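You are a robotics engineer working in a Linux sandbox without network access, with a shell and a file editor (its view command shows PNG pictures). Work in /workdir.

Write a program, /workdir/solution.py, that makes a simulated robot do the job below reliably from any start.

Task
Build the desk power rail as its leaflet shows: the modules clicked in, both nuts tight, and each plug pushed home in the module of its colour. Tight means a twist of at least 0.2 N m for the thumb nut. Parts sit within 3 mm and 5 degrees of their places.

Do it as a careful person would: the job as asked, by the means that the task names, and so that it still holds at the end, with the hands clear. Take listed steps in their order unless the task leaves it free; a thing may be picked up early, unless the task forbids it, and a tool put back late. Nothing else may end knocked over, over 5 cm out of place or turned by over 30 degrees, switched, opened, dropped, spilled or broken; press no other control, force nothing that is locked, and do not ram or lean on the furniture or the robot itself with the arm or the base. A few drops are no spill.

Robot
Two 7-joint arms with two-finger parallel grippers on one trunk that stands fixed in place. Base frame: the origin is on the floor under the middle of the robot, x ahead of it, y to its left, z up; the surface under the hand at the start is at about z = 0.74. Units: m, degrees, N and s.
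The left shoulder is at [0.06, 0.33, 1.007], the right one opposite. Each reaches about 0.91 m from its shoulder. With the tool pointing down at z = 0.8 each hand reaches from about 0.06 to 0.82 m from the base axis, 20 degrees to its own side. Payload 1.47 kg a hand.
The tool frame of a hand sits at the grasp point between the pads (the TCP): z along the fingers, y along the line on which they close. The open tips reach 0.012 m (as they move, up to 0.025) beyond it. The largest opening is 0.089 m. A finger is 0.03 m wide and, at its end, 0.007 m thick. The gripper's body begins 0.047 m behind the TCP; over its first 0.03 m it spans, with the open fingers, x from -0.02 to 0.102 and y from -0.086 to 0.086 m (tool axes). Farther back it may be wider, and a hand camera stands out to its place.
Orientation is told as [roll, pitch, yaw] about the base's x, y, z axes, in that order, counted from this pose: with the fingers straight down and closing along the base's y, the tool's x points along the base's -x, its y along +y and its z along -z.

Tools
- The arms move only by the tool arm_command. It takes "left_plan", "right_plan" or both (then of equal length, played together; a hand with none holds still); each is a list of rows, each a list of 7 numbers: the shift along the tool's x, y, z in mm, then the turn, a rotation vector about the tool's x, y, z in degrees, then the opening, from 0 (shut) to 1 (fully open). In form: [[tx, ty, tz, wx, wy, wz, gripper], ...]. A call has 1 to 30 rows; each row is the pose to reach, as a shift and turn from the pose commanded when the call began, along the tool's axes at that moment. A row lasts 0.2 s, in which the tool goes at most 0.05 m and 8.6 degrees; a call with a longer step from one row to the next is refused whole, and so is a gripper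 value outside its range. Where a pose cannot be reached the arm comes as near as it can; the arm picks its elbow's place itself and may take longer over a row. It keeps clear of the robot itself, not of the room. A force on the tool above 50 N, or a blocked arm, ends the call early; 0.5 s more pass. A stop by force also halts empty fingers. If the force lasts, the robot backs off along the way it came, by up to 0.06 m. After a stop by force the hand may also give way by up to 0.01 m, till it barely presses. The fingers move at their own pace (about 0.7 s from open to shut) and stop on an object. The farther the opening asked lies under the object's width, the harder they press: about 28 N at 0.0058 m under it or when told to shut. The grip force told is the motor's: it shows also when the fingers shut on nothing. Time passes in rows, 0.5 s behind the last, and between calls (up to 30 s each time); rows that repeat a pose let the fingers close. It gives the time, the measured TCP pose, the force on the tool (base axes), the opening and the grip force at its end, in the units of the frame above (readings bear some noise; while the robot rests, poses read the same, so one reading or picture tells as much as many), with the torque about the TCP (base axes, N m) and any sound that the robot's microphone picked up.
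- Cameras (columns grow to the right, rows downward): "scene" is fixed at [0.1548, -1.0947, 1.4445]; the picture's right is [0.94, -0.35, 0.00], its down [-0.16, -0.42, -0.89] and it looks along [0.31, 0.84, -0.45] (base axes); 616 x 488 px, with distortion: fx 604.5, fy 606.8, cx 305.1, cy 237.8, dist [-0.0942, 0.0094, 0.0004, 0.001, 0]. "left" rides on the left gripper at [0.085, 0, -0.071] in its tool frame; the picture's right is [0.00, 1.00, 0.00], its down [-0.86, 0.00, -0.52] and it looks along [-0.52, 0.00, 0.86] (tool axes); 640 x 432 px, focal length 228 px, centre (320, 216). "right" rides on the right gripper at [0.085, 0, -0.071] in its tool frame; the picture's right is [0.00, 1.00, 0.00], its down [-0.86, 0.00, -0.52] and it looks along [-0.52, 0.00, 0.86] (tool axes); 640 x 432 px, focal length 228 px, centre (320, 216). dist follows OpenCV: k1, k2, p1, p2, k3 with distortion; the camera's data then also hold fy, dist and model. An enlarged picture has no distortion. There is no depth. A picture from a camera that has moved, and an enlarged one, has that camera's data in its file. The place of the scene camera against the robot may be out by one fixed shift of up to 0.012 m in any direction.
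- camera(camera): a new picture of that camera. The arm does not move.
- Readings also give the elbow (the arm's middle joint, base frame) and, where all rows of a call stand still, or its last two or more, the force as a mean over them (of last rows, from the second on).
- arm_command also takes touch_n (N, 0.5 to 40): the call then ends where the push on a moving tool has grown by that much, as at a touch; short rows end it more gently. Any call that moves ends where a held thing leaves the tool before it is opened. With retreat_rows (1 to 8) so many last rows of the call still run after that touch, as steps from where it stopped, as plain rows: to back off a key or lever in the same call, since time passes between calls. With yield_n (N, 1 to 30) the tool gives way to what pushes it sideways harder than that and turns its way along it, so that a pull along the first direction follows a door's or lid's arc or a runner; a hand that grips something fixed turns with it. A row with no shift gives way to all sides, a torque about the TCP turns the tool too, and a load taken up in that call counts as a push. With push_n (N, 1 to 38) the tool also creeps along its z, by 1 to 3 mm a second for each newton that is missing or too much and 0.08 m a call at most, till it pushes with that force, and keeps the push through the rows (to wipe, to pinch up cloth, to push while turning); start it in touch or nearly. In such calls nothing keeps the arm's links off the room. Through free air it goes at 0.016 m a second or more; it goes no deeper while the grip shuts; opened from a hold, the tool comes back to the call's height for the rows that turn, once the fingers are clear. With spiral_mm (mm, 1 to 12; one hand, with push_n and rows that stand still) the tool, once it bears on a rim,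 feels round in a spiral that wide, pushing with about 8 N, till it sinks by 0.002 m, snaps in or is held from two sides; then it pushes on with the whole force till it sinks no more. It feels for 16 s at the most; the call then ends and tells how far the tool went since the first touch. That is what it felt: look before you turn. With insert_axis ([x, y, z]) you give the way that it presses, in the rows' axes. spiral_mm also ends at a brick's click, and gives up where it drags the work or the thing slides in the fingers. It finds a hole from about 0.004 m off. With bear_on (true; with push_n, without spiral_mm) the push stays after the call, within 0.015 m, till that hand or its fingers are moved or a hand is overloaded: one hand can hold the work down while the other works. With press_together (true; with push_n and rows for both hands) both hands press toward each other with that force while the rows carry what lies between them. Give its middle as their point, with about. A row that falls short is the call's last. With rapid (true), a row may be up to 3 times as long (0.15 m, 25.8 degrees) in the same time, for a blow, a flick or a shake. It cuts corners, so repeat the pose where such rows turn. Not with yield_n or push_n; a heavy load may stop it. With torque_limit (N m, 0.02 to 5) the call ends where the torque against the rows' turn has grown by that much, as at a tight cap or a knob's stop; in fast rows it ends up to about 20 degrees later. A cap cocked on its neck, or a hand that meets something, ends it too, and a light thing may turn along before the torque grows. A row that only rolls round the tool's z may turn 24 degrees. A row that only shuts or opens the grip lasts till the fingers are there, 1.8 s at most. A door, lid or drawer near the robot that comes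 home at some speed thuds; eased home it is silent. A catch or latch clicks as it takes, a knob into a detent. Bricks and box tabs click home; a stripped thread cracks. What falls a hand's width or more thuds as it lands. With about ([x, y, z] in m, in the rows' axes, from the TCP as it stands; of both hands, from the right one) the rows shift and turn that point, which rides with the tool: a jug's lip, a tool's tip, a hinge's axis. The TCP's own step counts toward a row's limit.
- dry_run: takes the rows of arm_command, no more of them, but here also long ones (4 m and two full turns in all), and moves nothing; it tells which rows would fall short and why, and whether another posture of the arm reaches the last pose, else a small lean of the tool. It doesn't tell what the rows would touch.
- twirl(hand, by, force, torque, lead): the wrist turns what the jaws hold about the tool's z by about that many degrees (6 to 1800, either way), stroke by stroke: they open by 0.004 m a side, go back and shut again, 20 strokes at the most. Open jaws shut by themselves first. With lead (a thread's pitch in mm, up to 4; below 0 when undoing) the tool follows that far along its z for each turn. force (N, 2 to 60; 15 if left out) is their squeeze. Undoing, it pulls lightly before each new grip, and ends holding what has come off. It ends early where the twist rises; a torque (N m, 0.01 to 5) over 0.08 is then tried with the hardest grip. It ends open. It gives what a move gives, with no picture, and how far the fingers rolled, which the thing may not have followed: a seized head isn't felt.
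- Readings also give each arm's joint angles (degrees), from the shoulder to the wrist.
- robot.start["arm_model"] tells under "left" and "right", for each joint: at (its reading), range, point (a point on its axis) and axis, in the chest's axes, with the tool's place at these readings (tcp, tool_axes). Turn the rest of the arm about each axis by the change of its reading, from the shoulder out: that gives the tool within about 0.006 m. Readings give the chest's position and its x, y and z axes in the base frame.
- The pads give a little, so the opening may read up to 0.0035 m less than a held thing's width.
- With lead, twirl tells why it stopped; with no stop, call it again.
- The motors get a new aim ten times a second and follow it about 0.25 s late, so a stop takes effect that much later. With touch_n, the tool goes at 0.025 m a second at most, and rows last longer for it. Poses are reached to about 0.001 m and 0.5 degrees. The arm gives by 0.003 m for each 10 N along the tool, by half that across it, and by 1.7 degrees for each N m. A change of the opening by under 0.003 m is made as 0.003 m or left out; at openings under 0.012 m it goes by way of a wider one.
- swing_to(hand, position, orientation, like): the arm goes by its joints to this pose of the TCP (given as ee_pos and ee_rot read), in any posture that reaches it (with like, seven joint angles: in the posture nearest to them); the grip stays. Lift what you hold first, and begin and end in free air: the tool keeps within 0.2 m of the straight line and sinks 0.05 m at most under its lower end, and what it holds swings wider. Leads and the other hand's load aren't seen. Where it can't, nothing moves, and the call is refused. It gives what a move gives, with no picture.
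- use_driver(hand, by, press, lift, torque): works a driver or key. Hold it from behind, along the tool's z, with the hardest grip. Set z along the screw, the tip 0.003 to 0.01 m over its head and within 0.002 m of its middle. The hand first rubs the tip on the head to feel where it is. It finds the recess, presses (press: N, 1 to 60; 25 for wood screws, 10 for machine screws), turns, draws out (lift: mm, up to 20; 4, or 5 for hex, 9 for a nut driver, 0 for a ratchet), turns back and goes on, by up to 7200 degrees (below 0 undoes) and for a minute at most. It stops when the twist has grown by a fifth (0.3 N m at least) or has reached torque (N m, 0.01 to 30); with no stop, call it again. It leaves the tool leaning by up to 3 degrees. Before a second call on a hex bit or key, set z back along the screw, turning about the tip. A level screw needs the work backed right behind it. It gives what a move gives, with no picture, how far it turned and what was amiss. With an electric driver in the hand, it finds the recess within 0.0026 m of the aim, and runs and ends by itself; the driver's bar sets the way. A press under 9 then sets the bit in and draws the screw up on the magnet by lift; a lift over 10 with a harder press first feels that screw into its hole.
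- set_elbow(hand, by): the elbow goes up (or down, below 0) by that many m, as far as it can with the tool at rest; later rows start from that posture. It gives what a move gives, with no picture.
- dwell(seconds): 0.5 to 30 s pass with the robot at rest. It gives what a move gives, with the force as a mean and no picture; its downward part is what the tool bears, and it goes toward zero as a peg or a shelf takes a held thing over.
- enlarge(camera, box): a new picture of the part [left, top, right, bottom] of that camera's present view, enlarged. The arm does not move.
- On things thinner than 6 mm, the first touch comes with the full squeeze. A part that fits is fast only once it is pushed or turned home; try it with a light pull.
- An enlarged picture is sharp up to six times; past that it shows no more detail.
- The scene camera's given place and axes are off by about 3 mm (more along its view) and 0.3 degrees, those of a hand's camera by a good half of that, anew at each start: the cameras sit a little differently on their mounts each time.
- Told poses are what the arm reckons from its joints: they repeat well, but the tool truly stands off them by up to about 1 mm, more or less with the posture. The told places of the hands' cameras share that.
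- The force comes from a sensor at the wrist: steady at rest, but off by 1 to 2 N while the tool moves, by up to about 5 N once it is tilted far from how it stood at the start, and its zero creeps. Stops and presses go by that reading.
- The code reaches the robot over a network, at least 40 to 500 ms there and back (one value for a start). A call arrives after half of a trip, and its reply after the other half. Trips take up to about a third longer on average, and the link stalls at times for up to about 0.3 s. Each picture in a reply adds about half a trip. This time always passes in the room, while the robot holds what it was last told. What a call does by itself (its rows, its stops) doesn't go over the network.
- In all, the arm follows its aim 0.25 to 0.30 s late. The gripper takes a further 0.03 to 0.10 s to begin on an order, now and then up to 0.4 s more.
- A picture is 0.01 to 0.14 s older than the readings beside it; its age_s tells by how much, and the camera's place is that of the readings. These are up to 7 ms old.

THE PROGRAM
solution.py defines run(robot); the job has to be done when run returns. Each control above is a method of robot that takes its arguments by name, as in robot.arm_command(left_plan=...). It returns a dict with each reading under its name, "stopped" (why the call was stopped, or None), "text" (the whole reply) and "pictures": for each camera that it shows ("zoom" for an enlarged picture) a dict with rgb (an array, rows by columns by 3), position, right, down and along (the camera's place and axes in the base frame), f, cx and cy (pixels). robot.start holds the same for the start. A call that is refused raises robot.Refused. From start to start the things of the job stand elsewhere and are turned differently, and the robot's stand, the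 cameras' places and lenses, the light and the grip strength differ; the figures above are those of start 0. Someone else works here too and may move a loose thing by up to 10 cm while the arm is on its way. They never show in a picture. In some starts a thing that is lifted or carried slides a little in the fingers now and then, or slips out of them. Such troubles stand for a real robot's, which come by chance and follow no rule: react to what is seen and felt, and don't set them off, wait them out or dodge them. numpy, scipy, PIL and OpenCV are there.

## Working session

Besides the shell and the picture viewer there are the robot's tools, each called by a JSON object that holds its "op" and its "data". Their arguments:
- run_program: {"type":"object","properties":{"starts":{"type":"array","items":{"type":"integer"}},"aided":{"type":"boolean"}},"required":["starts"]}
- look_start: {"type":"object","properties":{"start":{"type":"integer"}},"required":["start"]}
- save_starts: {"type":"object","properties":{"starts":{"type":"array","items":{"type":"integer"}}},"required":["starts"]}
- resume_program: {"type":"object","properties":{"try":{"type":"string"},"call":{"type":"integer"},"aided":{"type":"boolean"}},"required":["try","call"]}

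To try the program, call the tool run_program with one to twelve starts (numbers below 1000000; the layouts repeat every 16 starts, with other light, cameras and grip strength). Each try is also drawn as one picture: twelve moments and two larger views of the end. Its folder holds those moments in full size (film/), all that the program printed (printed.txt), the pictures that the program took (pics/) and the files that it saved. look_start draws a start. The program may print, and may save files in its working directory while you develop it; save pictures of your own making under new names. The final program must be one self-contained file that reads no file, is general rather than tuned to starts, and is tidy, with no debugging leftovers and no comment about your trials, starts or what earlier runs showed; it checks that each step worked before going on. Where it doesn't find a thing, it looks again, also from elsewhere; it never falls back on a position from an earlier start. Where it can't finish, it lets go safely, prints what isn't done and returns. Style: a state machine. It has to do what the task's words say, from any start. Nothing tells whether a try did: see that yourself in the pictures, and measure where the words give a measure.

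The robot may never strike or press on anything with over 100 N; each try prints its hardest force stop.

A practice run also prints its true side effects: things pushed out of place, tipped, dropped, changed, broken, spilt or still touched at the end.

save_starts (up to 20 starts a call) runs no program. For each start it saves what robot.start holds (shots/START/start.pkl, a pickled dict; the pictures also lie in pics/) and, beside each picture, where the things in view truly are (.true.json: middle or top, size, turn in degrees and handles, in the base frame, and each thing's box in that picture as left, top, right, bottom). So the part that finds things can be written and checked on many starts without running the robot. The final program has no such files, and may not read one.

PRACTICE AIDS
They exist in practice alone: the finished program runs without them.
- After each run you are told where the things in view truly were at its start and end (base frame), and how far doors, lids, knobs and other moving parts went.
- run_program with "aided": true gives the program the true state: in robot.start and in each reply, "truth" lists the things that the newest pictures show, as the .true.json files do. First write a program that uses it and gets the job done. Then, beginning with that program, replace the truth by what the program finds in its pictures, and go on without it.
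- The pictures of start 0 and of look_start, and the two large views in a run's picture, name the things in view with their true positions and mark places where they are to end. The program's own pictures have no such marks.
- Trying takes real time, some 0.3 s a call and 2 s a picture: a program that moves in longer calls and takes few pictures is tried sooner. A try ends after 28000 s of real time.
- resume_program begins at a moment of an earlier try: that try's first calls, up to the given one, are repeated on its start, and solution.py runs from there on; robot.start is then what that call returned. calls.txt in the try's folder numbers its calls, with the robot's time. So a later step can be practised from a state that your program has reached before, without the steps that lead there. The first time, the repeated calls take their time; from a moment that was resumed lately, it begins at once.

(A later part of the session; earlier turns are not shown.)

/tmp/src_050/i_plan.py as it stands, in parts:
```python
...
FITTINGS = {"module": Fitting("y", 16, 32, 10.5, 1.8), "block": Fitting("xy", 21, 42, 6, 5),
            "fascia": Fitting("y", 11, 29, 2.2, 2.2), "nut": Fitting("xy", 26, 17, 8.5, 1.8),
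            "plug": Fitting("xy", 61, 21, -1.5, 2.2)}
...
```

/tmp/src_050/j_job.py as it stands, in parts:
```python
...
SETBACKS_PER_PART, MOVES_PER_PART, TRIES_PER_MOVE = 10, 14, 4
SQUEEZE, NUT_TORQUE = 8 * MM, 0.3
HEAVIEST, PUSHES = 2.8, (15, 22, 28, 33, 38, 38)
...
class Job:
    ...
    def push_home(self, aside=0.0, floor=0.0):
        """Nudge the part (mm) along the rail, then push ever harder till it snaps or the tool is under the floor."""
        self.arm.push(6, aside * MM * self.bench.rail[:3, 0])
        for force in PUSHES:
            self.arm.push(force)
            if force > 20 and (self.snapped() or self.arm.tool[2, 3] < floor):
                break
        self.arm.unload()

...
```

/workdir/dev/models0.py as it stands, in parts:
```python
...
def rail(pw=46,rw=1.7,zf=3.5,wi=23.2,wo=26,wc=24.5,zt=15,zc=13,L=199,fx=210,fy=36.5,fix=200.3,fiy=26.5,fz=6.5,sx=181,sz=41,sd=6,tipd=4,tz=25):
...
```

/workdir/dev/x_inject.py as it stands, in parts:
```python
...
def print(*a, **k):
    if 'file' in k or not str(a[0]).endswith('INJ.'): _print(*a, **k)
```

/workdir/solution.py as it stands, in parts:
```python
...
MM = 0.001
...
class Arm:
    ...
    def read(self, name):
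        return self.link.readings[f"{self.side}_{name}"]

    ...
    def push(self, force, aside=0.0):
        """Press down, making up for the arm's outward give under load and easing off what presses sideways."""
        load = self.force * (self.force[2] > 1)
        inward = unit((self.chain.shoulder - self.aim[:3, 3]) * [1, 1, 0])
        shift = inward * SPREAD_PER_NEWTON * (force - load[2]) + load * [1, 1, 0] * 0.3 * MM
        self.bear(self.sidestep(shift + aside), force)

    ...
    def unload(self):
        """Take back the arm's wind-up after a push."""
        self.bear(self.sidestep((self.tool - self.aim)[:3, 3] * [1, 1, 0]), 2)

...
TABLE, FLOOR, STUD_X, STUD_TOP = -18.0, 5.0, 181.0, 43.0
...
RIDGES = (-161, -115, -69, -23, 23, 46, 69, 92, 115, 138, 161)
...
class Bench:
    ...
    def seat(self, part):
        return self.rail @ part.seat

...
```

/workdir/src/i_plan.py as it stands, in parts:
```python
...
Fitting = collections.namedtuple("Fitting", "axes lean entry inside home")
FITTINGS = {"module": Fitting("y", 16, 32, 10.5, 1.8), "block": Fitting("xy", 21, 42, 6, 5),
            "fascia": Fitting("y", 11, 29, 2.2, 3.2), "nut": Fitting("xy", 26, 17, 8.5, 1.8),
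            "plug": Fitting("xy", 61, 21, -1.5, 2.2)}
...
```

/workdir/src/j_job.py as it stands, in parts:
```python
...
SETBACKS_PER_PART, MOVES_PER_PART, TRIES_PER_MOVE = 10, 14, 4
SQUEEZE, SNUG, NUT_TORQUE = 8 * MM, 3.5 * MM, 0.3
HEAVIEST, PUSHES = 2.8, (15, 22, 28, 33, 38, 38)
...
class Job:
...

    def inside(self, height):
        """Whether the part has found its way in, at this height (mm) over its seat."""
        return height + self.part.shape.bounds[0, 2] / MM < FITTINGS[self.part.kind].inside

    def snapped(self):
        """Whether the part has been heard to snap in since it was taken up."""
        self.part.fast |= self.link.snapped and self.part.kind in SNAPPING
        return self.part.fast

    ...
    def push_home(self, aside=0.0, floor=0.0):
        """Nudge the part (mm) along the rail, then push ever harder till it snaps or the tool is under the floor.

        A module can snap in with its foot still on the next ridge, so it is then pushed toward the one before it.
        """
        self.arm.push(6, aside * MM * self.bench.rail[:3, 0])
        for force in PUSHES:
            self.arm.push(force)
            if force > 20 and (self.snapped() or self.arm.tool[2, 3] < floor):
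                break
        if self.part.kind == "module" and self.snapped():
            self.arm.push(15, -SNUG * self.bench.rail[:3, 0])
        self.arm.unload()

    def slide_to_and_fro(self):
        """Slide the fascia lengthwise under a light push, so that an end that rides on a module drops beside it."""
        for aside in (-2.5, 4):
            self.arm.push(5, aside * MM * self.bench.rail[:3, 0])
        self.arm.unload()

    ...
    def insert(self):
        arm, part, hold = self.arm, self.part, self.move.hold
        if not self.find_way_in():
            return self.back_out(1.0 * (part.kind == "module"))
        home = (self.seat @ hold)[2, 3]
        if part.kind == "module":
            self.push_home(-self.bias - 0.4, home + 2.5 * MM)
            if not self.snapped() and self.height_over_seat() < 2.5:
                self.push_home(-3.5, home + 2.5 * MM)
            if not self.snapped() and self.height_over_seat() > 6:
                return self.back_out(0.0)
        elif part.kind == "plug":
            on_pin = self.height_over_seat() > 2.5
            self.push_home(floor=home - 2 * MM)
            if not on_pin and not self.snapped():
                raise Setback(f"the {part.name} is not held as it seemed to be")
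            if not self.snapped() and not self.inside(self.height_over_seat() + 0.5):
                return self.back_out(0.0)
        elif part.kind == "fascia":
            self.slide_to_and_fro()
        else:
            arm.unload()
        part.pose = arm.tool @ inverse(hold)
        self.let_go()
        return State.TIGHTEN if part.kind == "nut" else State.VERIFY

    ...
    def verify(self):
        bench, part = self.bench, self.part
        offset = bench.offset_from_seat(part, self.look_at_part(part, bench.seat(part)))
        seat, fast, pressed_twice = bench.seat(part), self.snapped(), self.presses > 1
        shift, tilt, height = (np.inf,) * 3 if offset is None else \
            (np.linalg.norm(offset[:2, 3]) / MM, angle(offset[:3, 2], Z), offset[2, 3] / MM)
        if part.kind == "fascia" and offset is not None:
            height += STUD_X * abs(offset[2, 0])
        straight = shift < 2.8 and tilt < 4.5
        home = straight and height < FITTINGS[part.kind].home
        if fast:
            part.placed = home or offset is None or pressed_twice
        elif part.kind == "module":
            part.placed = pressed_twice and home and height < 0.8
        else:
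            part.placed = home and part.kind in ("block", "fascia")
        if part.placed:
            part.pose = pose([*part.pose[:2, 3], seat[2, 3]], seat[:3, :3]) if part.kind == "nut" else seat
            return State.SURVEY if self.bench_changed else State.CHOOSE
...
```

```bash
cd /workdir; grep -n "video module" runs/054_start60/log.txt | cut -c1-120; for s in 60 286 242 204; do echo == $s; n=$(grep -n "^INSERT video module" runs/054_start$s/log.txt | head -1 | cut -d: -f1); sed -n "$n,+26p" runs/054_start$s/log.txt | cut -c1-200; done; sed -n 1060,1091p runs/054_start60/log.txt | cut -c1-200; for s in 286 242 204; do grep -i "offset" runs/054_start$s/log.txt | cut -c1-140 | tail -14; done; echo; grep -i "offset" runs/054_start60/log.txt | cut -c1-140
```

```text
66:  examine video module 0.54 [ 562.6 -345.   768.6] tilt 90
821:LOCATE video module  call 521 t1230 real 1955
826:  examine video module 0.67 [ 562.8 -345.   768.5] tilt 90
828:PLAN video module  call 525 t1238 real 1963
829:  move video module right transfer w45 lean 15>60 goal [383.8 111.7 742. ] r[-7.9 13.6 59.6]
830:PICK video module  call 525 t1238 real 1964
838:SET_DOWN video module  call 531 t1252 real 1986
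846:CHOOSE video module  call 537 t1271 real 2016
847:LOCATE video module  call 537 t1271 real 2016
857:  examine video module 0.54 [383.5 110.2 753. ] tilt 0
859:PLAN video module  call 546 t1290 real 2036
860:  move video module left final w45 lean 0>0 goal [ 530.9 -134.4  762.3] r[ -0.   -0.  -89.9]
861:PICK video module  call 546 t1290 real 2037
872:ALIGN video module  call 555 t1314 real 2061
882:INSERT video module  call 560 t1324 real 2085
894:VERIFY video module  call 569 t1343 real 2146
903:CHOOSE video module  call 575 t1357 real 2161
== 60
INSERT video module  call 560 t1324 real 2085
  height_over_seat 32.2
    #561 t1327 l arm8 {'touch_n': 5} [ 531.4 -144.1  805.9] [0.2, -0.7, 90.3] F [0.8, -2.4, -3.8] gap 44.8/28 J [39, 51, 10, 69, -9, 62, -40] ['stopped in row 8 (left hand): the force on the tool chan
  height_over_seat 6.0
    #562 t1329 l arm5 {'push_n': 6} [ 531.3 -143.8  805.6] [-0.1, -0.4, 90.4] F [-1.6, -2.5, 5.6] gap 44.8/28 J [39, 50, 10, 70, -9, 61, -40] 
    #563 t1331 l arm5 {'push_n': 15} [ 530.9 -143.8  805. ] [-0.5, -0.2, 90.4] F [-2.4, -0.6, 14.9] gap 44.8/28 J [39, 50, 10, 71, -9, 60, -40] 
    #564 t1333 l arm5 {'push_n': 22} [ 530.9 -143.5  804.2] [-0.8, -0.1, 90.4] F [-2.2, 0.2, 21.7] gap 44.8/28 J [39, 50, 10, 72, -9, 59, -40] 
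    #565 t1335 l arm5 {'push_n': 28} [ 530.9 -143.4  800.4] [-0.9, 0.2, 90.3] F [-0.1, -0.2, 26.4] gap 44.8/27 J [39, 50, 10, 72, -9, 58, -40] ['heard: snap']
    #566 t1337 l arm5 {'push_n': 15} [ 530.8 -143.2  800.2] [-0.9, 0.4, 90.2] F [2.9, -6.7, 14.0] gap 44.8/28 J [39, 49, 10, 73, -9, 58, -40] 
    #567 t1339 l arm5 {'push_n': 2} [ 531.2 -143.8  800. ] [-0.5, -0.8, 90.2] F [-2.1, 0.2, 3.2] gap 44.8/28 J [39, 51, 9, 70, -9, 60, -40] 
    #568 t1341 l arm1  [ 531.2 -143.7  800.1] [-0.5, -0.8, 90.2] F [0.2, -0.8, -0.6] gap 52.7/0 J [39, 50, 9, 70, -9, 60, -40] 
    #569 t1343 l arm6  [ 530.7 -142.8  841.2] [0.2, -0.9, 90.2] F [-0.1, -0.6, -0.6] gap 52.7/0 J [39, 48, 10, 68, -9, 66, -40] 
VERIFY video module  call 569 t1343 real 2146
    #570 t1348 l arm21  [360.5 420.5 998.4] [0.2, 0.4, 179.7] F [0.2, -0.8, -0.6] gap 52.7/0 J [3, -34, -16, 141, -9, 72, -8] 
    #571 t1352 r arm12  [ 466.9 -213.8  885.7] [-0.1, 14.9, -179.8] F [-0.4, -0.1, 0.1] gap 57.2/0 J [-10, -12, 27, 148, 2, 28, 16] 
    #572 t1353 r arm1  [ 466.6 -213.8  885.4] [-0.1, 14.9, -179.8] F [-0.5, -0.2, 0.1] gap 88.7/0 J [-9, -12, 27, 148, 2, 28, 16] 
    #573 picture
    #574 t1357 r arm9  [466.8 -53.9 885.5] [-0.1, 14.9, -179.8] F [-0.5, -0.4, 0.0] gap 88.7/0 J [-4, 4, 41, 131, -20, 35, 52] 
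    #575 picture
  sight_rail 0.63 off [ 0.4  0.1 -0. ] r[-0.  -0.  -0.1]
  offset_from_seat [1.  0.  0.8] r[-0.1  0.2  0.2]
CHOOSE video module  call 575 t1357 real 2161
LOCATE first end block  call 575 t1357 real 2161
    #576 t1362 r arm15  [ 359.7 -420.2  999.5] [-0.2, 0.1, -179.9] F [-0.7, -0.3, 0.1] gap 88.7/0 J [-17, -32, 0, 141, 0, 71, -17] 
    #577 t1366 l arm17  [688.   86.6 875.1] [-0.1, 14.7, -179.9] F [0.0, -0.6, -0.9] gap 52.7/0 J [23, 35, 0, 88, -8, 44, 28] 
    #578 t1368 l arm1  [687.8  86.8 875.3] [0.0, 14.7, -179.9] F [0.1, -0.7, -0.8] gap 88.7/0 J [23, 35, 0, 88, -8, 44, 28] 
    #579 picture
== 286
INSERT video module  call 497 t964 real 1551
  height_over_seat 32.1
    #498 t967 l arm8 {'touch_n': 5} [ 529.1 -143.3  804.8] [-0.1, 0.2, 90.2] F [0.5, -0.7, -2.6] gap 44.7/27 J [16, 62, 52, 69, -47, 70, -23] ['stopped in row 8 (left hand): the force on the tool chan
  height_over_seat 4.7
    #499 t968 l arm5 {'push_n': 6} [ 529.  -143.   805.2] [-0.2, 0.6, 90.2] F [1.9, -2.6, 5.3] gap 44.7/27 J [15, 61, 52, 70, -47, 69, -23] 
    #500 t970 l arm5 {'push_n': 15} [ 528.8 -143.1  805. ] [-0.6, 0.6, 90.2] F [-0.4, 1.2, 14.8] gap 44.7/28 J [15, 61, 52, 70, -47, 69, -23] 
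    #501 t971 l arm5 {'push_n': 22} [ 528.5 -143.1  801.4] [-0.8, 0.8, 90.2] F [-0.2, 0.2, 17.6] gap 44.7/28 J [15, 61, 51, 71, -48, 68, -22] 
    #502 t973 l arm5 {'push_n': 2} [ 528.6 -143.5  801.3] [-0.7, 0.1, 90.2] F [-1.8, 1.7, 3.3] gap 44.7/28 J [16, 61, 51, 70, -47, 69, -23] 
  height_over_seat 1.2
    #503 t974 l arm5 {'push_n': 6} [ 528.5 -142.9  801.4] [-0.6, 1.0, 90.2] F [2.8, -5.9, 5.0] gap 44.7/28 J [15, 61, 51, 71, -47, 68, -23] 
    #504 t976 l arm5 {'push_n': 15} [ 528.6 -143.   801.4] [-0.6, 0.8, 90.2] F [-0.8, -1.2, 15.6] gap 44.7/28 J [15, 61, 51, 71, -47, 68, -23] 
    #505 t978 l arm5 {'push_n': 22} [ 528.5 -142.9  801.3] [-0.8, 1.1, 90.2] F [0.5, -0.7, 21.5] gap 44.7/27 J [15, 61, 51, 71, -47, 67, -23] 
    #506 t979 l arm5 {'push_n': 2} [ 528.6 -143.4  801.2] [-0.6, 0.1, 90.1] F [-2.3, 1.9, 3.5] gap 44.7/28 J [16, 61, 50, 70, -47, 69, -23] 
  height_over_seat 1.1
    #507 t981 l arm1  [ 528.6 -143.4  801.3] [-0.6, 0.1, 90.1] F [-0.4, 0.2, -0.5] gap 52.8/0 J [16, 61, 50, 70, -47, 69, -23] 
    #508 t982 l arm6  [ 528.8 -143.6  843.4] [-0.1, 0.0, 90.1] F [-0.4, 0.0, -0.6] gap 52.8/0 J [16, 58, 52, 68, -44, 73, -24] 
VERIFY video module  call 508 t982 real 1607
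    #509 t988 l arm21  [362.  422.1 998.1] [0.1, 0.1, 179.7] F [-0.5, -0.1, -0.4] gap 52.8/0 J [-132, 53, 133, 138, -36, 85, 18] 
    #510 t988 l arm2  [ 360.6  420.2 1000.5] [-0.1, -0.4, -179.8] F [-0.2, 0.0, -0.5] gap 52.8/0 J [-132, 53, 133, 138, -36, 86, 19] 
    #511 t992 r arm12  [ 465.5 -213.2  886.9] [-0.2, 15.0, 179.9] F [0.1, 0.2, 0.2] gap 57.3/0 J [86, -27, -68, 144, -48, 41, 53] 
    #512 t993 r arm1  [ 465.4 -213.2  887. ] [-0.2, 15.0, 179.9] F [-0.1, 0.2, 0.1] gap 88.8/0 J [86, -27, -68, 144, -48, 41, 53] 
    #513 picture
    #514 t995 r arm7  [ 465.7 -213.8  960.7] [-0.3, 15.0, 179.8] F [-0.2, 0.2, -0.3] gap 88.8/0 J [81, -35, -57, 138, -44, 56, 50] 
    #515 t996 r arm3  [ 455.2 -212.7  960.7] [-0.2, 15.0, 179.9] F [-0.1, 0.3, 0.1] gap 88.8/0 J [80, -36, -54, 140, -44, 56, 51] 
    #516 t999 r swi0  [ 359.7 -419.9 1000. ] [-0.1, 0.1, 179.9] F [0.4, 0.3, 0.1] gap 88.8/0 J [-17, -32, 0, 141, 0, 71, -17] 
    #517 t1002 r arm15  [466.3 -53.1 887.1] [0.1, 14.8, -179.8] F [0.1, 0.4, 0.0] gap 88.8/0 J [-5, 4, 42, 131, -20, 36, 52] 
    #518 picture
== 242
INSERT video module  call 551 t1146 real 1767
  height_over_seat 31.6
    #552 t1148 l arm7 {'touch_n': 5} [ 529.1 -143.4  805.3] [0.1, -0.6, 90.1] F [0.2, -1.7, -5.3] gap 44.8/27 J [39, 50, 10, 70, -9, 61, -40] ['stopped in row 7 (left hand): the force on the tool chan
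  height_over_seat 5.5
    #553 t1150 l arm5 {'push_n': 6} [ 529.  -143.4  805.3] [-0.1, -0.6, 90.1] F [-1.9, -1.2, 5.2] gap 44.8/28 J [39, 50, 10, 70, -9, 61, -40] 
    #554 t1152 l arm5 {'push_n': 15} [ 528.7 -143.3  805. ] [-0.7, -0.6, 90.2] F [-3.1, 1.0, 15.0] gap 44.8/28 J [39, 50, 9, 71, -9, 60, -40] 
    #555 t1153 l arm5 {'push_n': 22} [ 528.5 -143.5  804.1] [-0.9, -0.4, 90.3] F [-2.7, 1.4, 20.9] gap 44.8/27 J [39, 49, 9, 72, -9, 59, -39] 
    #556 t1155 l arm5 {'push_n': 28} [ 528.3 -143.4  803.9] [-1.4, -0.2, 90.3] F [-3.2, 1.5, 27.8] gap 44.8/27 J [40, 49, 9, 73, -10, 58, -39] 
    #557 t1157 l arm5 {'push_n': 33} [ 528.7 -142.4  799.1] [-1.5, 0.2, 90.2] F [-2.8, 1.8, 32.1] gap 45.2/27 J [39, 49, 9, 74, -10, 57, -39] ['heard: snap']
    #558 t1158 l arm5 {'push_n': 15} [ 528.6 -142.3  799. ] [-1.5, 0.1, 90.1] F [1.7, -6.7, 13.8] gap 45.2/27 J [39, 49, 9, 74, -10, 57, -39] 
    #559 t1160 l arm5 {'push_n': 2} [ 529.5 -142.8  799. ] [-0.7, -0.9, 90.2] F [-2.6, 1.7, 3.2] gap 45.2/28 J [40, 50, 9, 71, -10, 60, -39] 
    #560 t1161 l arm1  [ 528.4 -142.3  796. ] [-0.2, -1.1, 89.8] F [-1.2, 0.6, 0.5] gap 52.8/0 J [39, 51, 9, 71, -10, 60, -40] 
    #561 t1163 l arm6  [ 528.2 -142.9  840.4] [-0.2, -1.1, 89.7] F [-1.1, 0.7, 0.4] gap 52.8/0 J [39, 48, 10, 69, -9, 65, -40] 
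VERIFY video module  call 561 t1163 real 1817
    #562 t1168 l arm21  [357.9 420.1 999.4] [-0.1, -0.1, -179.7] F [-1.4, 0.7, 0.3] gap 52.8/0 J [3, -34, -16, 141, -10, 72, -7] 
    #563 t1169 l arm1  [ 360.1  419.9 1000.8] [0.3, 0.0, 179.9] F [-1.1, 0.7, -0.1] gap 52.8/0 J [3, -34, -16, 140, -9, 72, -8] 
    #564 t1173 r arm12  [ 466.  -214.4  885.9] [-0.3, 15.2, 179.8] F [-0.3, 0.0, -0.7] gap 57.2/0 J [-9, -12, 26, 148, 2, 28, 16] 
    #565 t1174 r arm1  [ 466.  -214.4  885.9] [-0.2, 15.2, 179.8] F [-0.3, -0.1, -0.6] gap 88.8/0 J [-9, -12, 26, 148, 2, 28, 16] 
    #566 picture
    #567 t1177 r arm9  [465.8 -54.1 886.1] [-0.2, 15.1, 179.8] F [-0.4, 0.0, -0.7] gap 88.8/0 J [-4, 4, 41, 132, -20, 35, 52] 
    #568 picture
  sight_rail 0.48 off [-0.2 -0.3  0.1] r[-0.  -0.   0.2]
  offset_from_seat [ 0.3 -0.4  0.2] r[ 0.2 -0.2 -0.3]
CHOOSE video module  call 568 t1177 real 1831
LOCATE first end block  call 568 t1177 real 1831
    #569 t1182 r arm15  [ 360.2 -420.9 1000.7] [-0.1, 0.2, -179.8] F [-0.3, 0.0, -0.7] gap 88.8/0 J [-16, -32, -1, 141, 0, 71, -17] 
    #570 t1186 l arm17  [679.   92.2 877.8] [-0.1, 14.8, 179.9] F [-1.5, 0.3, 0.5] gap 52.8/0 J [22, 33, 0, 91, -8, 43, 28] 
== 204
INSERT video module  call 499 t1051 real 1702
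  height_over_seat 32.8
    #500 t1053 l arm8 {'touch_n': 5} [ 528.9 -143.9  805.8] [0.1, -0.1, 89.7] F [1.4, -2.4, -3.5] gap 44.8/27 J [39, 50, 10, 71, -9, 60, -41] ['stopped in row 8 (left hand): the force on the tool chan
  height_over_seat 5.2
    #501 t1055 l arm5 {'push_n': 6} [ 528.8 -143.7  806.2] [-0.1, 0.1, 89.7] F [-1.3, -0.1, 5.7] gap 44.8/27 J [39, 49, 10, 71, -9, 60, -40] 
    #502 t1057 l arm5 {'push_n': 15} [ 528.4 -143.4  805. ] [-0.5, 0.3, 89.7] F [-2.2, 0.9, 14.4] gap 44.8/28 J [39, 49, 10, 72, -9, 59, -40] 
    #503 t1058 l arm5 {'push_n': 22} [ 528.3 -143.4  803.9] [-0.9, 0.7, 89.7] F [-0.9, -0.6, 19.9] gap 44.8/28 J [39, 49, 10, 73, -9, 58, -40] 
    #504 t1060 l arm5 {'push_n': 28} [ 528.6 -142.7  799.7] [-0.9, 0.9, 89.6] F [1.8, -0.5, 22.3] gap 44.8/28 J [38, 49, 10, 74, -9, 57, -40] ['heard: snap']
    #505 t1062 l arm5 {'push_n': 15} [ 528.5 -142.6  799.8] [-0.9, 1.0, 89.6] F [3.7, -6.3, 15.0] gap 44.8/27 J [38, 49, 10, 74, -9, 57, -40] 
    #506 t1064 l arm5 {'push_n': 2} [ 529.  -143.1  799.9] [-0.4, 0.1, 89.7] F [-1.8, 0.2, 2.3] gap 44.8/28 J [39, 50, 10, 72, -9, 59, -40] 
    #507 t1065 l arm1  [ 528.2 -142.5  796.7] [-0.2, -0.4, 89.7] F [-0.3, -0.6, -0.3] gap 52.9/0 J [39, 50, 10, 72, -9, 59, -40] 
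    #508 t1067 l arm6  [ 528.1 -142.9  841.4] [-0.2, -0.4, 89.7] F [-0.2, -0.3, -0.4] gap 52.9/0 J [39, 47, 10, 70, -9, 64, -40] 
VERIFY video module  call 508 t1067 real 1750
    #509 t1072 l arm21  [ 358.8  419.6 1000.4] [0.1, 0.0, -179.7] F [0.2, -0.5, -0.2] gap 52.9/0 J [2, -34, -16, 141, -9, 72, -8] 
    #510 t1075 r arm12  [ 465.7 -213.8  886.8] [-0.3, 14.9, 179.8] F [-0.5, -0.8, 0.2] gap 57.2/0 J [-8, -12, 26, 148, 2, 29, 16] 
    #511 t1076 r arm1  [ 465.8 -213.9  886.4] [-0.4, 14.9, 179.8] F [-0.6, -0.9, 0.1] gap 88.8/0 J [-8, -12, 26, 148, 2, 28, 16] 
    #512 picture
    #513 t1079 r arm9  [465.4 -53.5 886.6] [-0.3, 14.9, 179.8] F [-0.5, -0.7, 0.1] gap 88.8/0 J [-3, 4, 40, 132, -20, 35, 52] 
    #514 picture
  sight_rail 0.60 off [-0.2 -0.1 -0. ] r[ 0.  -0.  -0.2]
  offset_from_seat [ 0.4 -0.1  0.3] r[-0.2 -0.  -0.1]
CHOOSE video module  call 514 t1079 real 1764
LOCATE first end block  call 514 t1079 real 1764
    #515 t1084 r arm15  [ 359.9 -420.5 1000.3] [-0.1, 0.1, 179.9] F [-0.3, -0.9, 0.2] gap 88.8/0 J [-16, -32, -1, 141, 0, 71, -16] 
    #516 t1088 l arm17  [683.7  85.9 879.3] [0.0, 14.6, -179.9] F [-0.1, -0.4, -0.2] gap 52.9/0 J [22, 34, 1, 88, -9, 44, 28] 
    #517 t1090 l arm1  [683.7  85.8 879.7] [0.0, 14.6, -179.9] F [-0.2, -0.3, -0.2] gap 88.8/0 J [22, 34, 1, 88, -9, 44, 28] 
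    #518 picture
INSERT fascia  call 668 t1574 real 2494
  height_over_seat 28.7
    #669 t1577 l arm7 {'touch_n': 5} [531.   15.5 806.8] [-0.1, -1.0, -90.1] F [-0.3, -0.6, 0.2] gap 52.0/27 J [57, 32, -27, 104, 20, 48, 110] ['stopped in row 7 (left hand): the force on the tool cha
  height_over_seat 3.5
    #670 t1579 l arm5 {'push_n': 8} [531.   15.7 806.4] [0.1, -1.0, -90.1] F [-1.2, -0.7, 6.8] gap 52.0/27 J [57, 32, -27, 105, 20, 47, 110] 
  height_over_seat 3.1
    #671 t1581 l arm5 {'push_n': 8} [531.1  15.7 806.4] [0.1, -1.0, -90.2] F [-1.0, -0.7, 6.9] gap 52.0/27 J [57, 32, -27, 105, 20, 47, 110] 
    #672 t1588 l arm30 {'push_n': 8} [530.8  15.8 805.3] [0.2, -0.5, -90.2] F [-0.9, -0.1, 7.7] gap 52.0/27 J [57, 32, -27, 104, 20, 47, 110] 
  height_over_seat 2.0
    #673 t1590 l arm2 {'touch_n': 5} [530.5  16.5 805.5] [0.3, -0.5, -90.2] F [0.7, -1.3, 0.0] gap 52.0/28 J [58, 32, -27, 105, 20, 47, 110] ['stopped in row 2 (left hand): the force on the tool chang
  height_over_seat 2.2
    #674 t1592 l arm5 {'push_n': 8} [530.2  16.5 805.5] [0.2, -0.5, -90.1] F [1.0, -1.2, 6.3] gap 52.0/28 J [58, 32, -27, 105, 20, 47, 110] 
  height_over_seat 2.2
    #675 t1594 l arm5 {'push_n': 5} [529.9  17.2 805.5] [0.2, -0.5, -90.2] F [0.7, -4.0, 4.5] gap 52.0/28 J [57, 32, -27, 105, 20, 47, 110] 
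    #676 t1596 l arm5 {'push_n': 5} [530.2  15.9 805.4] [0.2, -0.4, -90.2] F [0.3, 0.5, 4.3] gap 52.0/28 J [58, 32, -27, 104, 20, 47, 111] 
    #677 t1598 l arm5 {'push_n': 2} [530.1  15.9 805.5] [0.0, -0.4, -90.1] F [-0.4, -0.9, 0.1] gap 52.0/28 J [57, 32, -27, 104, 20, 48, 111] 
    #678 t1599 l arm1  [530.1  15.6 804.4] [0.0, -0.4, -90.1] F [0.5, -1.3, -0.6] gap 60.5/0 J [57, 33, -27, 104, 20, 47, 111] 
    #679 t1601 l arm6  [530.5  16.1 850. ] [-0.1, -0.1, -90.1] F [0.0, -1.2, -0.7] gap 60.5/0 J [58, 28, -28, 102, 17, 53, 113] 
VERIFY fascia  call 679 t1601 real 2589
    #680 t1606 l arm16  [466.1  95.1 891. ] [0.3, 15.0, -179.9] F [-0.1, -1.2, -0.8] gap 60.5/0 J [56, -2, -24, 136, -16, 33, 44] 
    #681 t1607 l arm1  [466.2  95.  890.2] [0.3, 15.0, -179.8] F [0.3, -1.0, -0.8] gap 88.4/0 J [56, -2, -24, 137, -16, 33, 44] 
    #682 picture
    #683 t1611 l arm9  [466.3 255.7 890.9] [0.0, 14.8, -180.0] F [0.2, -1.4, -0.3] gap 88.4/0 J [47, -16, -37, 148, -24, 32, 29] 
    #684 picture
    #685 t1615 l arm11  [ 359.   419.4 1000. ] [0.0, 0.3, -179.7] F [0.0, -1.6, -0.2] gap 88.4/0 J [33, -44, -39, 140, -26, 78, 10] 
    #686 t1618 r arm12  [ 467.1 -224.7  890.8] [0.1, 15.1, 180.0] F [-0.5, -0.4, 0.5] gap 88.4/0 J [-2, -12, 18, 148, -1, 29, 17] 
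    #687 picture
    #688 t1622 r arm9  [466.9 -64.8 891.2] [0.1, 15.1, 180.0] F [-0.8, -0.4, 0.5] gap 88.4/0 J [3, 2, 33, 132, -17, 35, 49] 
    #689 picture
  sight_rail 0.52 off [ 0.3 -0.4 -0. ] r[ 0.  -0.1 -0.2]
  offset_from_seat [ 0.  -0.4  3. ] r[ 0.2 -1.   0. ]
LOCATE fascia  call 689 t1622 real 2613
  offset_from_seat [-0.4  0.5  0.6] r[ 0.8 -0.1  0.2]
  offset_from_seat [1.7 0.  0.4] r[ 0.4 -1.  -0.3]
  offset_from_seat [1.1 0.1 0.3] r[ 0.7 -0.5 -0.1]
  offset_from_seat [1.4 0.1 0.3] r[ 0.2 -0.8  0. ]
  offset_from_seat [1.2 0.1 0.8] r[ 0.2 -0.2 -0.1]
  offset_from_seat [ 0.2 -0.   0.4] r[ 0.2  0.  -0.1]
  offset_from_seat [0.7 0.  0.3] r[ 0.1 -0.7 -0. ]
  offset_from_seat [ 1.4 -0.6  1.2] r[ 0.5 -0.5 -0. ]
  offset_from_seat [ 0.4 -0.2  0.4] r[ 0.6  0.3 -0.2]
  offset_from_seat [ 1.2 -0.2  1.5] r[ 0.1 -0.3  0.2]
  offset_from_seat [1.2 0.  0.7] r[ 0.4 -3.7  0.1]
  offset_from_seat [ 1.1 -0.5 -0.6] r[0.2 0.1 0. ]
  offset_from_seat [-0.2 -0.1 -0.3] r[ 0.1  0.6 -0.2]
  offset_from_seat [-0.1  0.8  0.6] r[ 0.4  0.2 -0. ]
  offset_from_seat [1.4 0.4 1.2] r[-0.2 -0.6 -0.2]
  offset_from_seat [ 1.1 -0.   0.5] r[-0.2 -1.1 -0.2]
  offset_from_seat [0.8 0.  0.5] r[ 0.1 -0.4  0.2]
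  offset_from_seat [1.  0.1 0.4] r[ 0.  -0.5  0.2]
  offset_from_seat [-0.   0.1  0.2] r[-0.4  0.7  0.2]
  offset_from_seat [ 1.4 -0.3  1.1] r[ 0.3 -0.2 -0.4]
  offset_from_seat [ 1.3 -0.5  0.7] r[ 0.5 -0.3 -0.7]
  offset_from_seat [ 0.5 -0.4  0. ] r[ 0.5 -0.4 -0.5]
  offset_from_seat [-0.3 -0.6  0.2] r[-0.1  0.1 -0.6]
  offset_from_seat [ 0.3 -0.4  0.2] r[ 0.2 -0.2 -0.3]
  offset_from_seat [-0.8  0.1  0. ] r[-0.1 -0.6 -0.2]
  offset_from_seat [ 0.2 -0.2 -0.1] r[0.  0.2 0.2]
  offset_from_seat [0.8 0.1 0.7] r[-0.1 -0.   0.2]
  offset_from_seat [ 0.6 -0.6  0.8] r[-0.4  0.1 -0.3]
  offset_from_seat [1.3 0.2 1. ] r[ 0.7 -1.4  0.2]
  offset_from_seat [1.4 0.1 1. ] r[ 0.6 -0.1 -0. ]
  offset_from_seat [1.8 0.2 0.9] r[ 1.3 -2.4 -0.3]
  offset_from_seat [0.7 0.  0.1] r[ 0.3  0.1 -0.4]
  offset_from_seat [1.  0.  1.1] r[ 0.2 -0.1 -0. ]
  offset_from_seat [1.5 0.2 1.2] r[ 0.8 -0.5 -0.2]
  offset_from_seat [0.4 0.2 0.5] r[ 0.6 -0.3 -0.4]
  offset_from_seat [-0.2  0.1  0.6] r[ 0.5  0.2 -0.1]
  offset_from_seat [ 0.4 -0.1  0.3] r[-0.2 -0.  -0.1]
  offset_from_seat [-0.  -0.  -0.5] r[ 0.1 -0.2  0.1]
  offset_from_seat [-0.4  0.2 -0.4] r[ 0.2  0.2 -0.2]
  offset_from_seat [0.6 0.6 0.5] r[ 0.2 -0.1  0. ]

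  offset_from_seat [0.5 0.5 0.4] r[ 0.8 -0.  -0.1]
  offset_from_seat [1.1 0.2 0.6] r[ 0.7 -1.   0.4]
  offset_from_seat [1.2 0.2 0.7] r[ 0.6 -1.  -0.1]
  offset_from_seat [0.5 0.4 0.5] r[1.1 0.1 0. ]
  offset_from_seat [1.4 0.  0.9] r[ 0.2 -0.1 -0.1]
  offset_from_seat [1.2 0.1 1. ] r[ 0.7 -0.1  0.2]
  offset_from_seat [ 0.4 -0.  -0. ] r[-0.   0.2  0.1]
  offset_from_seat [-0.1  0.3  0.2] r[ 0.6  0.3 -0.1]
  offset_from_seat [-0.3  0.1  0.5] r[ 0.6  0.9 -0.3]
  offset_from_seat [1.  0.  0.8] r[-0.1  0.2  0.2]
  offset_from_seat [-0.4  0.4 -0.5] r[ 0.3 -0.3 -0. ]
  offset_from_seat [ 0.4 -0.2 -0.1] r[0.1 0.5 0.1]
  offset_from_seat [ 0.  -0.4  3. ] r[ 0.2 -1.   0. ]
  offset_from_seat [1.  0.8 2.1] r[ 0.3 -0.8  0. ]
  offset_from_seat [ 0.5 -0.7  2.7] r[-0.  -0.9 -0. ]
  offset_from_seat [ 0.6 -0.5  3. ] r[ 0.2 -0.8 -0. ]
  offset_from_seat [ 1.  -0.2  2.6] r[ 0.2 -0.9  0.1]
  offset_from_seat [ 0.9 -0.4  2.6] r[-0.5 -0.8 -0.1]
  offset_from_seat [0.2 0.9 2.7] r[ 0.6 -0.5  0. ]
  offset_from_seat [ 0.7 -0.8  2.8] r[-1.1 -0.9  0. ]
  offset_from_seat [-1.2 -0.1  5.8] r[ 6.6 -0.8  0.1]
  offset_from_seat [0.8 0.7 2.7] r[ 0.2 -0.8 -0. ]
  offset_from_seat [1.  0.6 2.7] r[-0.6 -0.9  0.1]
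```

```bash
cd /workdir; nproc; sed -n 1,110p src/f_kit.py | cut -c1-170; grep -n "def push" -A16 src/c_arm.py; grep -n "def unload" -A8 src/c_arm.py; for r in 044 045 046 050 051 052 053 054; do ls -ld --time-style=full-iso runs/${r}_* | awk '{print $7,$9}' | sort | sed -n '1p;$p'; done; ls -l --time-style=full-iso /tmp/solution_0*.py
```

```text
2


# ------------------------------------------------------ the kit and its bench
# Sizes are in mm. The rail's frame lies on the board under the rail's middle, with x
# leading away from the mains end and y toward the leaflet. A part's frame lies under
# its middle and has the rail's axes once the part is in its place.

RAIL_GUESS = pose([0.55, 0, 0.758], turn(Z, -90))
TABLE, FLOOR, STUD_X, STUD_TOP = -18.0, 5.0, 181.0, 43.0
MODULE_HEIGHT, BLOCK_HEIGHT, PLATE, HOLDER_TOP, HOLDER_Y = 28.0, 22.0, 3.0, 20.0, 180.0
RIDGES = (-161, -115, -69, -23, 23, 46, 69, 92, 115, 138, 161)

RAIL = Shape(
    boxes=[box(400, (s * 23, s * 26)[::s], (0, 13.4)) for s in (-1, 1)]
    + [box(400, (s * 24.5, s * 26)[::s], (0, 15.8)) for s in (-1, 1)],
    drums=[box((s * STUD_X - 3, s * STUD_X + 3), 6, (FLOOR, STUD_TOP - 1)) for s in (-1, 1)],
    marks=[crosswise([x + s * 1.77 for x in RIDGES for s in (-1, 1)], 21, FLOOR),
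           *(lengthwise(196, y, z) for y, z in ((23, FLOOR), (23, 13.4), (24.5, 15.8), (26, 15.8))),
           *(ring(s * STUD_X, 0, STUD_TOP, 4, 12) for s in (-1, 1))],
    bare=True)

NESTED_RAIL = Shape(
    boxes=[*RAIL.boxes, *(box(420, (s * 26.4, s * 37)[::s], (0, 7.4)) for s in (-1, 1)),
           *(box((s * 200.7, s * 210.2)[::s], 74, (0, 7.4)) for s in (-1, 1))],
    drums=RAIL.drums,
    marks=[RAIL.marks, crosswise([-210.2, -200.7, 200.7, 210.2], 22, 7.4), lengthwise(196, 37, 7.4)],
    bare=True)

FASCIA_ENDS = Shape(
    boxes=[box(400, (s * 20.4, s * 26)[::s], (8, 11)) for s in (-1, 1)]
    + [box(400, (s * 23, s * 26)[::s], (0, 8)) for s in (-1, 1)]
    + [box((s * 162, s * 200)[::s], 52, (8, 11)) for s in (-1, 1)],
    marks=[crosswise([-200, 200], 24, 11, 1.5 * MM), crosswise([-162, 162], 19, 11, 1.5 * MM),
           *(ring(s * STUD_X, 0, 11, 8) for s in (-1, 1))],
    bare=True)

FASCIA = Shape(
    boxes=FASCIA_ENDS.boxes,
    marks=[lengthwise(198, 26, 11), lengthwise(198, 26, 0), lengthwise(160, 20.4, 11), FASCIA_ENDS.marks],
    bare=True)

BLOCK = Shape([box(33.5, 44.5, (2.2, BLOCK_HEIGHT)), box(30, 41, (0, 2.2))],
              marks=[ring(0, 0, z, 7.6) for z in (0, BLOCK_HEIGHT)])
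NUT = Shape(drums=[box(25.2, 25.2, (5, 15)), box(14, 14, (0, 5))], marks=[ring(0, 0, z, 6.5) for z in (0, 15)])


def module(width, marks=(), extra=()):
    return Shape([box(width - 0.8, 44.8, (0.1, 21.6)), box(width, 39.3, (9.3, MODULE_HEIGHT)), *extra], marks=marks)


def port(x, y):
    return module(22.2, [frame(x, y, MODULE_HEIGHT)])


def plug(x, y, height, rounding, pin):
    return Shape([box(x, y, (0, height)), pin], rounding=rounding * MM)


SOCKET = module(44.9, [ring(0, 0, MODULE_HEIGHT, 34.6, 40), *(ring(0, y, MODULE_HEIGHT, 5.4, 10) for y in (-9.5, 9.5))])
SWITCH = module(44.9, extra=[box(15.4, 25.4, (MODULE_HEIGHT, 31.6))])
JACK = module(22.2, [ring(0, 0, MODULE_HEIGHT, 4, 10)])
CHARGER = Shape([box(24, 35.9, (0, 34.1))], [box(4, (y - 2, y + 2), (-16, 0)) for y in (-9.5, 9.5)], rounding=3.3 * MM)
USB_STICK = plug(8.9, 17.6, 27.3, 2.5, box(4.5, 12, (-10, 0)))
TESTER = plug(13.3, 15.4, 29.1, 1.9, box(8, 11.6, (-12, 0)))
VIDEO_STICK = plug(11.5, 25.5, 40.6, 2.7, box(4.5, 14, (-8.5, 0)))

# Each colour's line from glare to shade, as log ratios of red to green and green to blue against a neutral grey.
COLOURS = {"red": ((0.5, 0), (1.2, 0.1), (1.5, 0.5)), "orange": ((0.47, 0.34), (0.59, 0.7), (0.71, 1.5), (0.7, 2.4)),
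           "yellow": ((0.12, 0.55), (0.18, 0.9), (0.2, 2.4)),
           "gold": ((-0.01, 0.25), (0.06, 0.55), (0.31, 1.15), (0.33, 2.4)),
           "green": ((-0.28, 0.27), (-1.2, 0.95)), "blue": ((-0.12, -0.34), (-0.3, -0.52), (-1.1, -0.8)),
           "purple": ((0.19, -0.32), (0.3, -0.55), (0.8, -0.9))}
WOOD_LIKE = ("orange", "yellow", "gold")


class Part:
    """One loose thing of the kit: what it is, where it belongs and where it was last seen."""

    def __init__(self, name, kind, colour, shape, x, z, label=None, stand=None):
        self.name, self.kind, self.colour, self.shape = name, kind, colour, shape
        self.seat = pose(np.array([x, 0, z]) * MM)
        self.label, self.stand, self.looks = label, stand, (shape, colour)
        self.pose = self.last_seen = None
        self.sure_of_way = self.delivered = self.fast = self.placed = False

    @property
    def middle(self):
        return apply(self.pose, self.shape.middle)

    def forget(self):
        if self.pose is not None:
            self.last_seen, self.pose = self.middle, None


def leaflet_parts():
    """The parts in the order of the leaflet's steps."""
    top = FLOOR + MODULE_HEIGHT
    plate = FLOOR + BLOCK_HEIGHT + PLATE
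    return [
        Part("switch module", "module", "black", SWITCH, -138, FLOOR),
        Part("first white socket module", "module", "white", SOCKET, -92, FLOOR),
        Part("second white socket module", "module", "white", SOCKET, -46, FLOOR),
        Part("red socket module", "module", "red", SOCKET, 0, FLOOR, label="middle"),
        Part("blank module", "module", "white", module(22.2), 34.5, FLOOR),
        Part("usb module", "module", "orange", port(5.8, 13.3), 57.5, FLOOR, label="end"),
        Part("phone module", "module", "yellow", port(7.8, 10.4), 80.5, FLOOR, label="end"),
        Part("network module", "module", "blue", port(9.2, 12.9), 103.5, FLOOR, label="end"),
        Part("audio module", "module", "green", JACK, 126.5, FLOOR, label="end"),
        Part("video module", "module", "purple", port(5.8, 15.3), 149.5, FLOOR, label="end"),
        Part("first end block", "block", "grey", BLOCK, -STUD_X, FLOOR),
188:    def push(self, force, aside=0.0):
189-        """Press down, making up for the arm's outward give under load and easing off what presses sideways."""
190-        load = self.force * (self.force[2] > 1)
191-        inward = unit((self.chain.shoulder - self.aim[:3, 3]) * [1, 1, 0])
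192-        shift = inward * SPREAD_PER_NEWTON * (force - load[2]) + load * [1, 1, 0] * 0.3 * MM
193-        self.bear(self.sidestep(shift + aside), force)
194-
195-    def rub(self, radius):
196-        """Press down lightly and go round in a spiral, out to this radius (mm) and back to the middle."""
197-        radii = radius * MM * (1 - np.abs(np.linspace(-1, 1, round(10 * radius))))
198-        self.bear([shifted(self.aim, r * turn(Z, 45 * k) @ X) for k, r in enumerate([*radii[1:], 0])], 8)
199-
200-    def unload(self):
201-        """Take back the arm's wind-up after a push."""
202-        self.bear(self.sidestep((self.tool - self.aim)[:3, 3] * [1, 1, 0]), 2)
203-
204-    def set_opening(self, gap):
200:    def unload(self):
201-        """Take back the arm's wind-up after a push."""
202-        self.bear(self.sidestep((self.tool - self.aim)[:3, 3] * [1, 1, 0]), 2)
203-
204-    def set_opening(self, gap):
205-        gap = float(np.clip(gap, 0, FULL_GAP))
206-        if abs(gap - self.opening) > 1 * MM:
207-            self.opening = gap
208-            self.play([self.aim])
14:51:33.773934440 runs/044_start255
14:51:33.773934440 runs/044_start255
14:52:20.057936132 runs/045_start268
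15:56:53.490077702 runs/045_start262
16:18:29.290125063 runs/046_start266
16:18:29.290125063 runs/046_start266
17:20:50.878261815 runs/050_start274
17:39:14.918302167 runs/050_start278
17:43:15.526310961 runs/051_start293
19:53:38.054596868 runs/051_start286
20:37:55.116742115 runs/053_start286
20:37:55.116742115 runs/053_start286
21:35:57.160869380 runs/054_start286
23:20:13.501098045 runs/054_start60
-rw-r--r-- 1 agent agent 118125 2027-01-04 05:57:12.816933327 +0000 /tmp/solution_026.py
-rw-r--r-- 1 agent agent 119081 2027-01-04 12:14:30.862803535 +0000 /tmp/solution_034.py
-rw-r--r-- 1 agent agent 119598 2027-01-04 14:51:43.459898938 +0000 /tmp/solution_045.py
-rw-r--r-- 1 agent agent 120165 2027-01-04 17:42:32.520404906 +0000 /tmp/solution_051.pyls: cannot access 'runs/052_*': No such file or directory
```

```bash
cd /workdir; cp -r src /tmp/src_054; python3 - <<'E'
import re
p='src/j_job.py'; s=open(p).read()
def rep(a,b):
    global s
    assert s.count(a)==1,a
    s=s.replace(a,b)
rep("SQUEEZE, SNUG, NUT_TORQUE = 8 * MM, 3.5 * MM, 0.3","SQUEEZE, NUT_TORQUE = 8 * MM, 0.3")
rep('''the tool is under the floor.

        A module can snap in with its foot still on the next ridge, so it is then pushed toward the one before it.
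        """''','''the tool is under the floor."""''')
rep('''        if self.part.kind == "module" and self.snapped():
            self.arm.push(15, -SNUG * self.bench.rail[:3, 0])
        self.arm.unload()

    def slide_to_and_fro(self):
        """Slide the fascia lengthwise under a light push, so that an end that rides on a module drops beside it."""
        for aside in (-2.5, 4):
            self.arm.push(5, aside * MM * self.bench.rail[:3, 0])
''','')
rep('''        elif part.kind == "fascia":
            self.slide_to_and_fro()
''','')
rep('''        if part.kind == "fascia" and offset is not None:
            height += STUD_X * abs(offset[2, 0])
''','')
rep('''    def inside(self, height):''','''    def leeway(self):
        """The extra height (mm) allowed to a fascia that stays up at one end when laid again; the nut draws it down."""
        return 1.3 * (self.part.kind == "fascia" and self.moves + self.tries > 1)

    def inside(self, height):''')
rep("< FITTINGS[self.part.kind].inside\n","< FITTINGS[self.part.kind].inside + self.leeway()\n")
rep("height < FITTINGS[part.kind].home\n","height < FITTINGS[part.kind].home + self.leeway()\n")
rep('''            self.push_home(-self.bias - 0.4, home + 2.5 * MM)
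''','''            # The fascia's window ends right behind the last module, so that one is pushed up to its neighbour.
            nudge = 3.0 if part.seat[0, 3] > RIDGES[-2] * MM else 0.4
            self.push_home(-self.bias - nudge, home + 2.5 * MM)
''')
open(p,'w').write(s)
p='src/i_plan.py'; s=open(p).read()
rep('Fitting("y", 11, 29, 2.2, 3.2)','Fitting("y", 11, 29, 2.2, 2.2)')
open(p,'w').write(s)
E
python3 dev/build.py final; python3 dev/lint.py; python3 -c "import solution; print('ok')"; diff /tmp/solution_051.py solution.py; cp solution.py /tmp/solution_055.py; free -m
```

```text
unused ['__call__', '__init__', 'choose', 'finish', 'insert', 'locate', 'pick', 'prepare', 'press', 'recover', 'set_down', 'survey', 'tighten', 'verify']
no_screens {'picture'}
lines >120: 0 >130: 0 120
ok
203c203
<         self.field = EdgeField(self)
---
>         self.field = EdgeField(self.rgb)
560c560
<             self.sketches[key] = self.edges(self.middle + (0.22 + 2 * self.radius) * unit(key))[::2]
---
>             self.sketches[key] = self.edges(self.middle + (0.22 + 2 * self.radius) * unit(key))[::2].copy()
595,596c595,596
<     def __init__(self, picture):
<         self.picture, self.levels = picture, {}
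---
>     def __init__(self, rgb):
>         self.rgb, self.levels = rgb, {}
602c602
<                 cv2.GaussianBlur(self.picture.rgb.astype(np.float32), (0, 0), 0.8)
---
>                 cv2.GaussianBlur(self.rgb.astype(np.float32), (0, 0), 0.8)
857c857
< WAYS, FASCIA_SEEN = 8, 0.48
---
> WAYS, POINTS_AT_ONCE, FASCIA_SEEN = 8, 160, 0.48
982c982,985
<             total = total + np.tensordot(weight, window[np.append(way, [WAYS] * len(paints)), i, j], 1)
---
>             layer = np.append(way, [WAYS] * len(paints))
>             for k in range(0, len(layer), POINTS_AT_ONCE):
>                 some = slice(k, k + POINTS_AT_ONCE)
>                 total = total + np.tensordot(weight[some], window[layer[some], i[some], j[some]], 1)
1220a1224,1226
> POSES_AT_ONCE = 1000
> 
> 
1238a1245,1246
>         if len(poses) > POSES_AT_ONCE:
>             return np.concatenate([self.clearance(boxes, half, far) for half in np.array_split(poses, 2)])
1553c1561
< @functools.cache
---
> @functools.lru_cache(maxsize=1)
1580,1581c1588,1590
<             poses += [pose(centre + R @ (shift - tip_depth(width) * Z), R) for shift in shifts[keep]]
<             costs += list(1.5 * np.maximum(0.7 - cover[keep], 0) + np.abs(shifts[keep] / MM) @ [0.02, 0, 0.004])
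---
>             poses.append(np.tile(pose(centre, R), (keep.sum(), 1, 1)))
>             poses[-1][:, :3, 3] += (shifts[keep] - tip_depth(width) * Z) @ R.T
>             costs.append(1.5 * np.maximum(0.7 - cover[keep], 0) + np.abs(shifts[keep] / MM) @ [0.02, 0, 0.004])
1583c1592
<         groups.append((name, width, np.array(poses), np.array(costs) + 1.5 * by_its_pin))
---
>         groups.append((name, width, np.concatenate(poses), np.concatenate(costs) + 1.5 * by_its_pin))
1646c1655
<                 tools = seat @ poses[keep]
---
>                 poses, tools = poses[keep], seat @ poses[keep]
1649c1658
<                 options += [(cost[i], poses[keep][i], width, seat)
---
>                 options += [(cost[i], poses[i], width, seat)
1967a1977,1980
>     def leeway(self):
>         """The extra height (mm) allowed to a fascia that stays up at one end when laid again; the nut draws it down."""
>         return 1.3 * (self.part.kind == "fascia" and self.moves + self.tries > 1)
> 
1970c1983
<         return height + self.part.shape.bounds[0, 2] / MM < FITTINGS[self.part.kind].inside
---
>         return height + self.part.shape.bounds[0, 2] / MM < FITTINGS[self.part.kind].inside + self.leeway()
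2214c2227,2229
<             self.push_home(-self.bias - 0.4, home + 2.5 * MM)
---
>             # The fascia's window ends right behind the last module, so that one is pushed up to its neighbour.
>             nudge = 3.0 if part.seat[0, 3] > RIDGES[-2] * MM else 0.4
>             self.push_home(-self.bias - nudge, home + 2.5 * MM)
2264c2279
<         home = straight and height < FITTINGS[part.kind].home
---
>         home = straight and height < FITTINGS[part.kind].home + self.leeway()
               total        used        free      shared  buff/cache   available
Mem:            3984         464        3129          13         673        3520
Swap:              0           0           0
```

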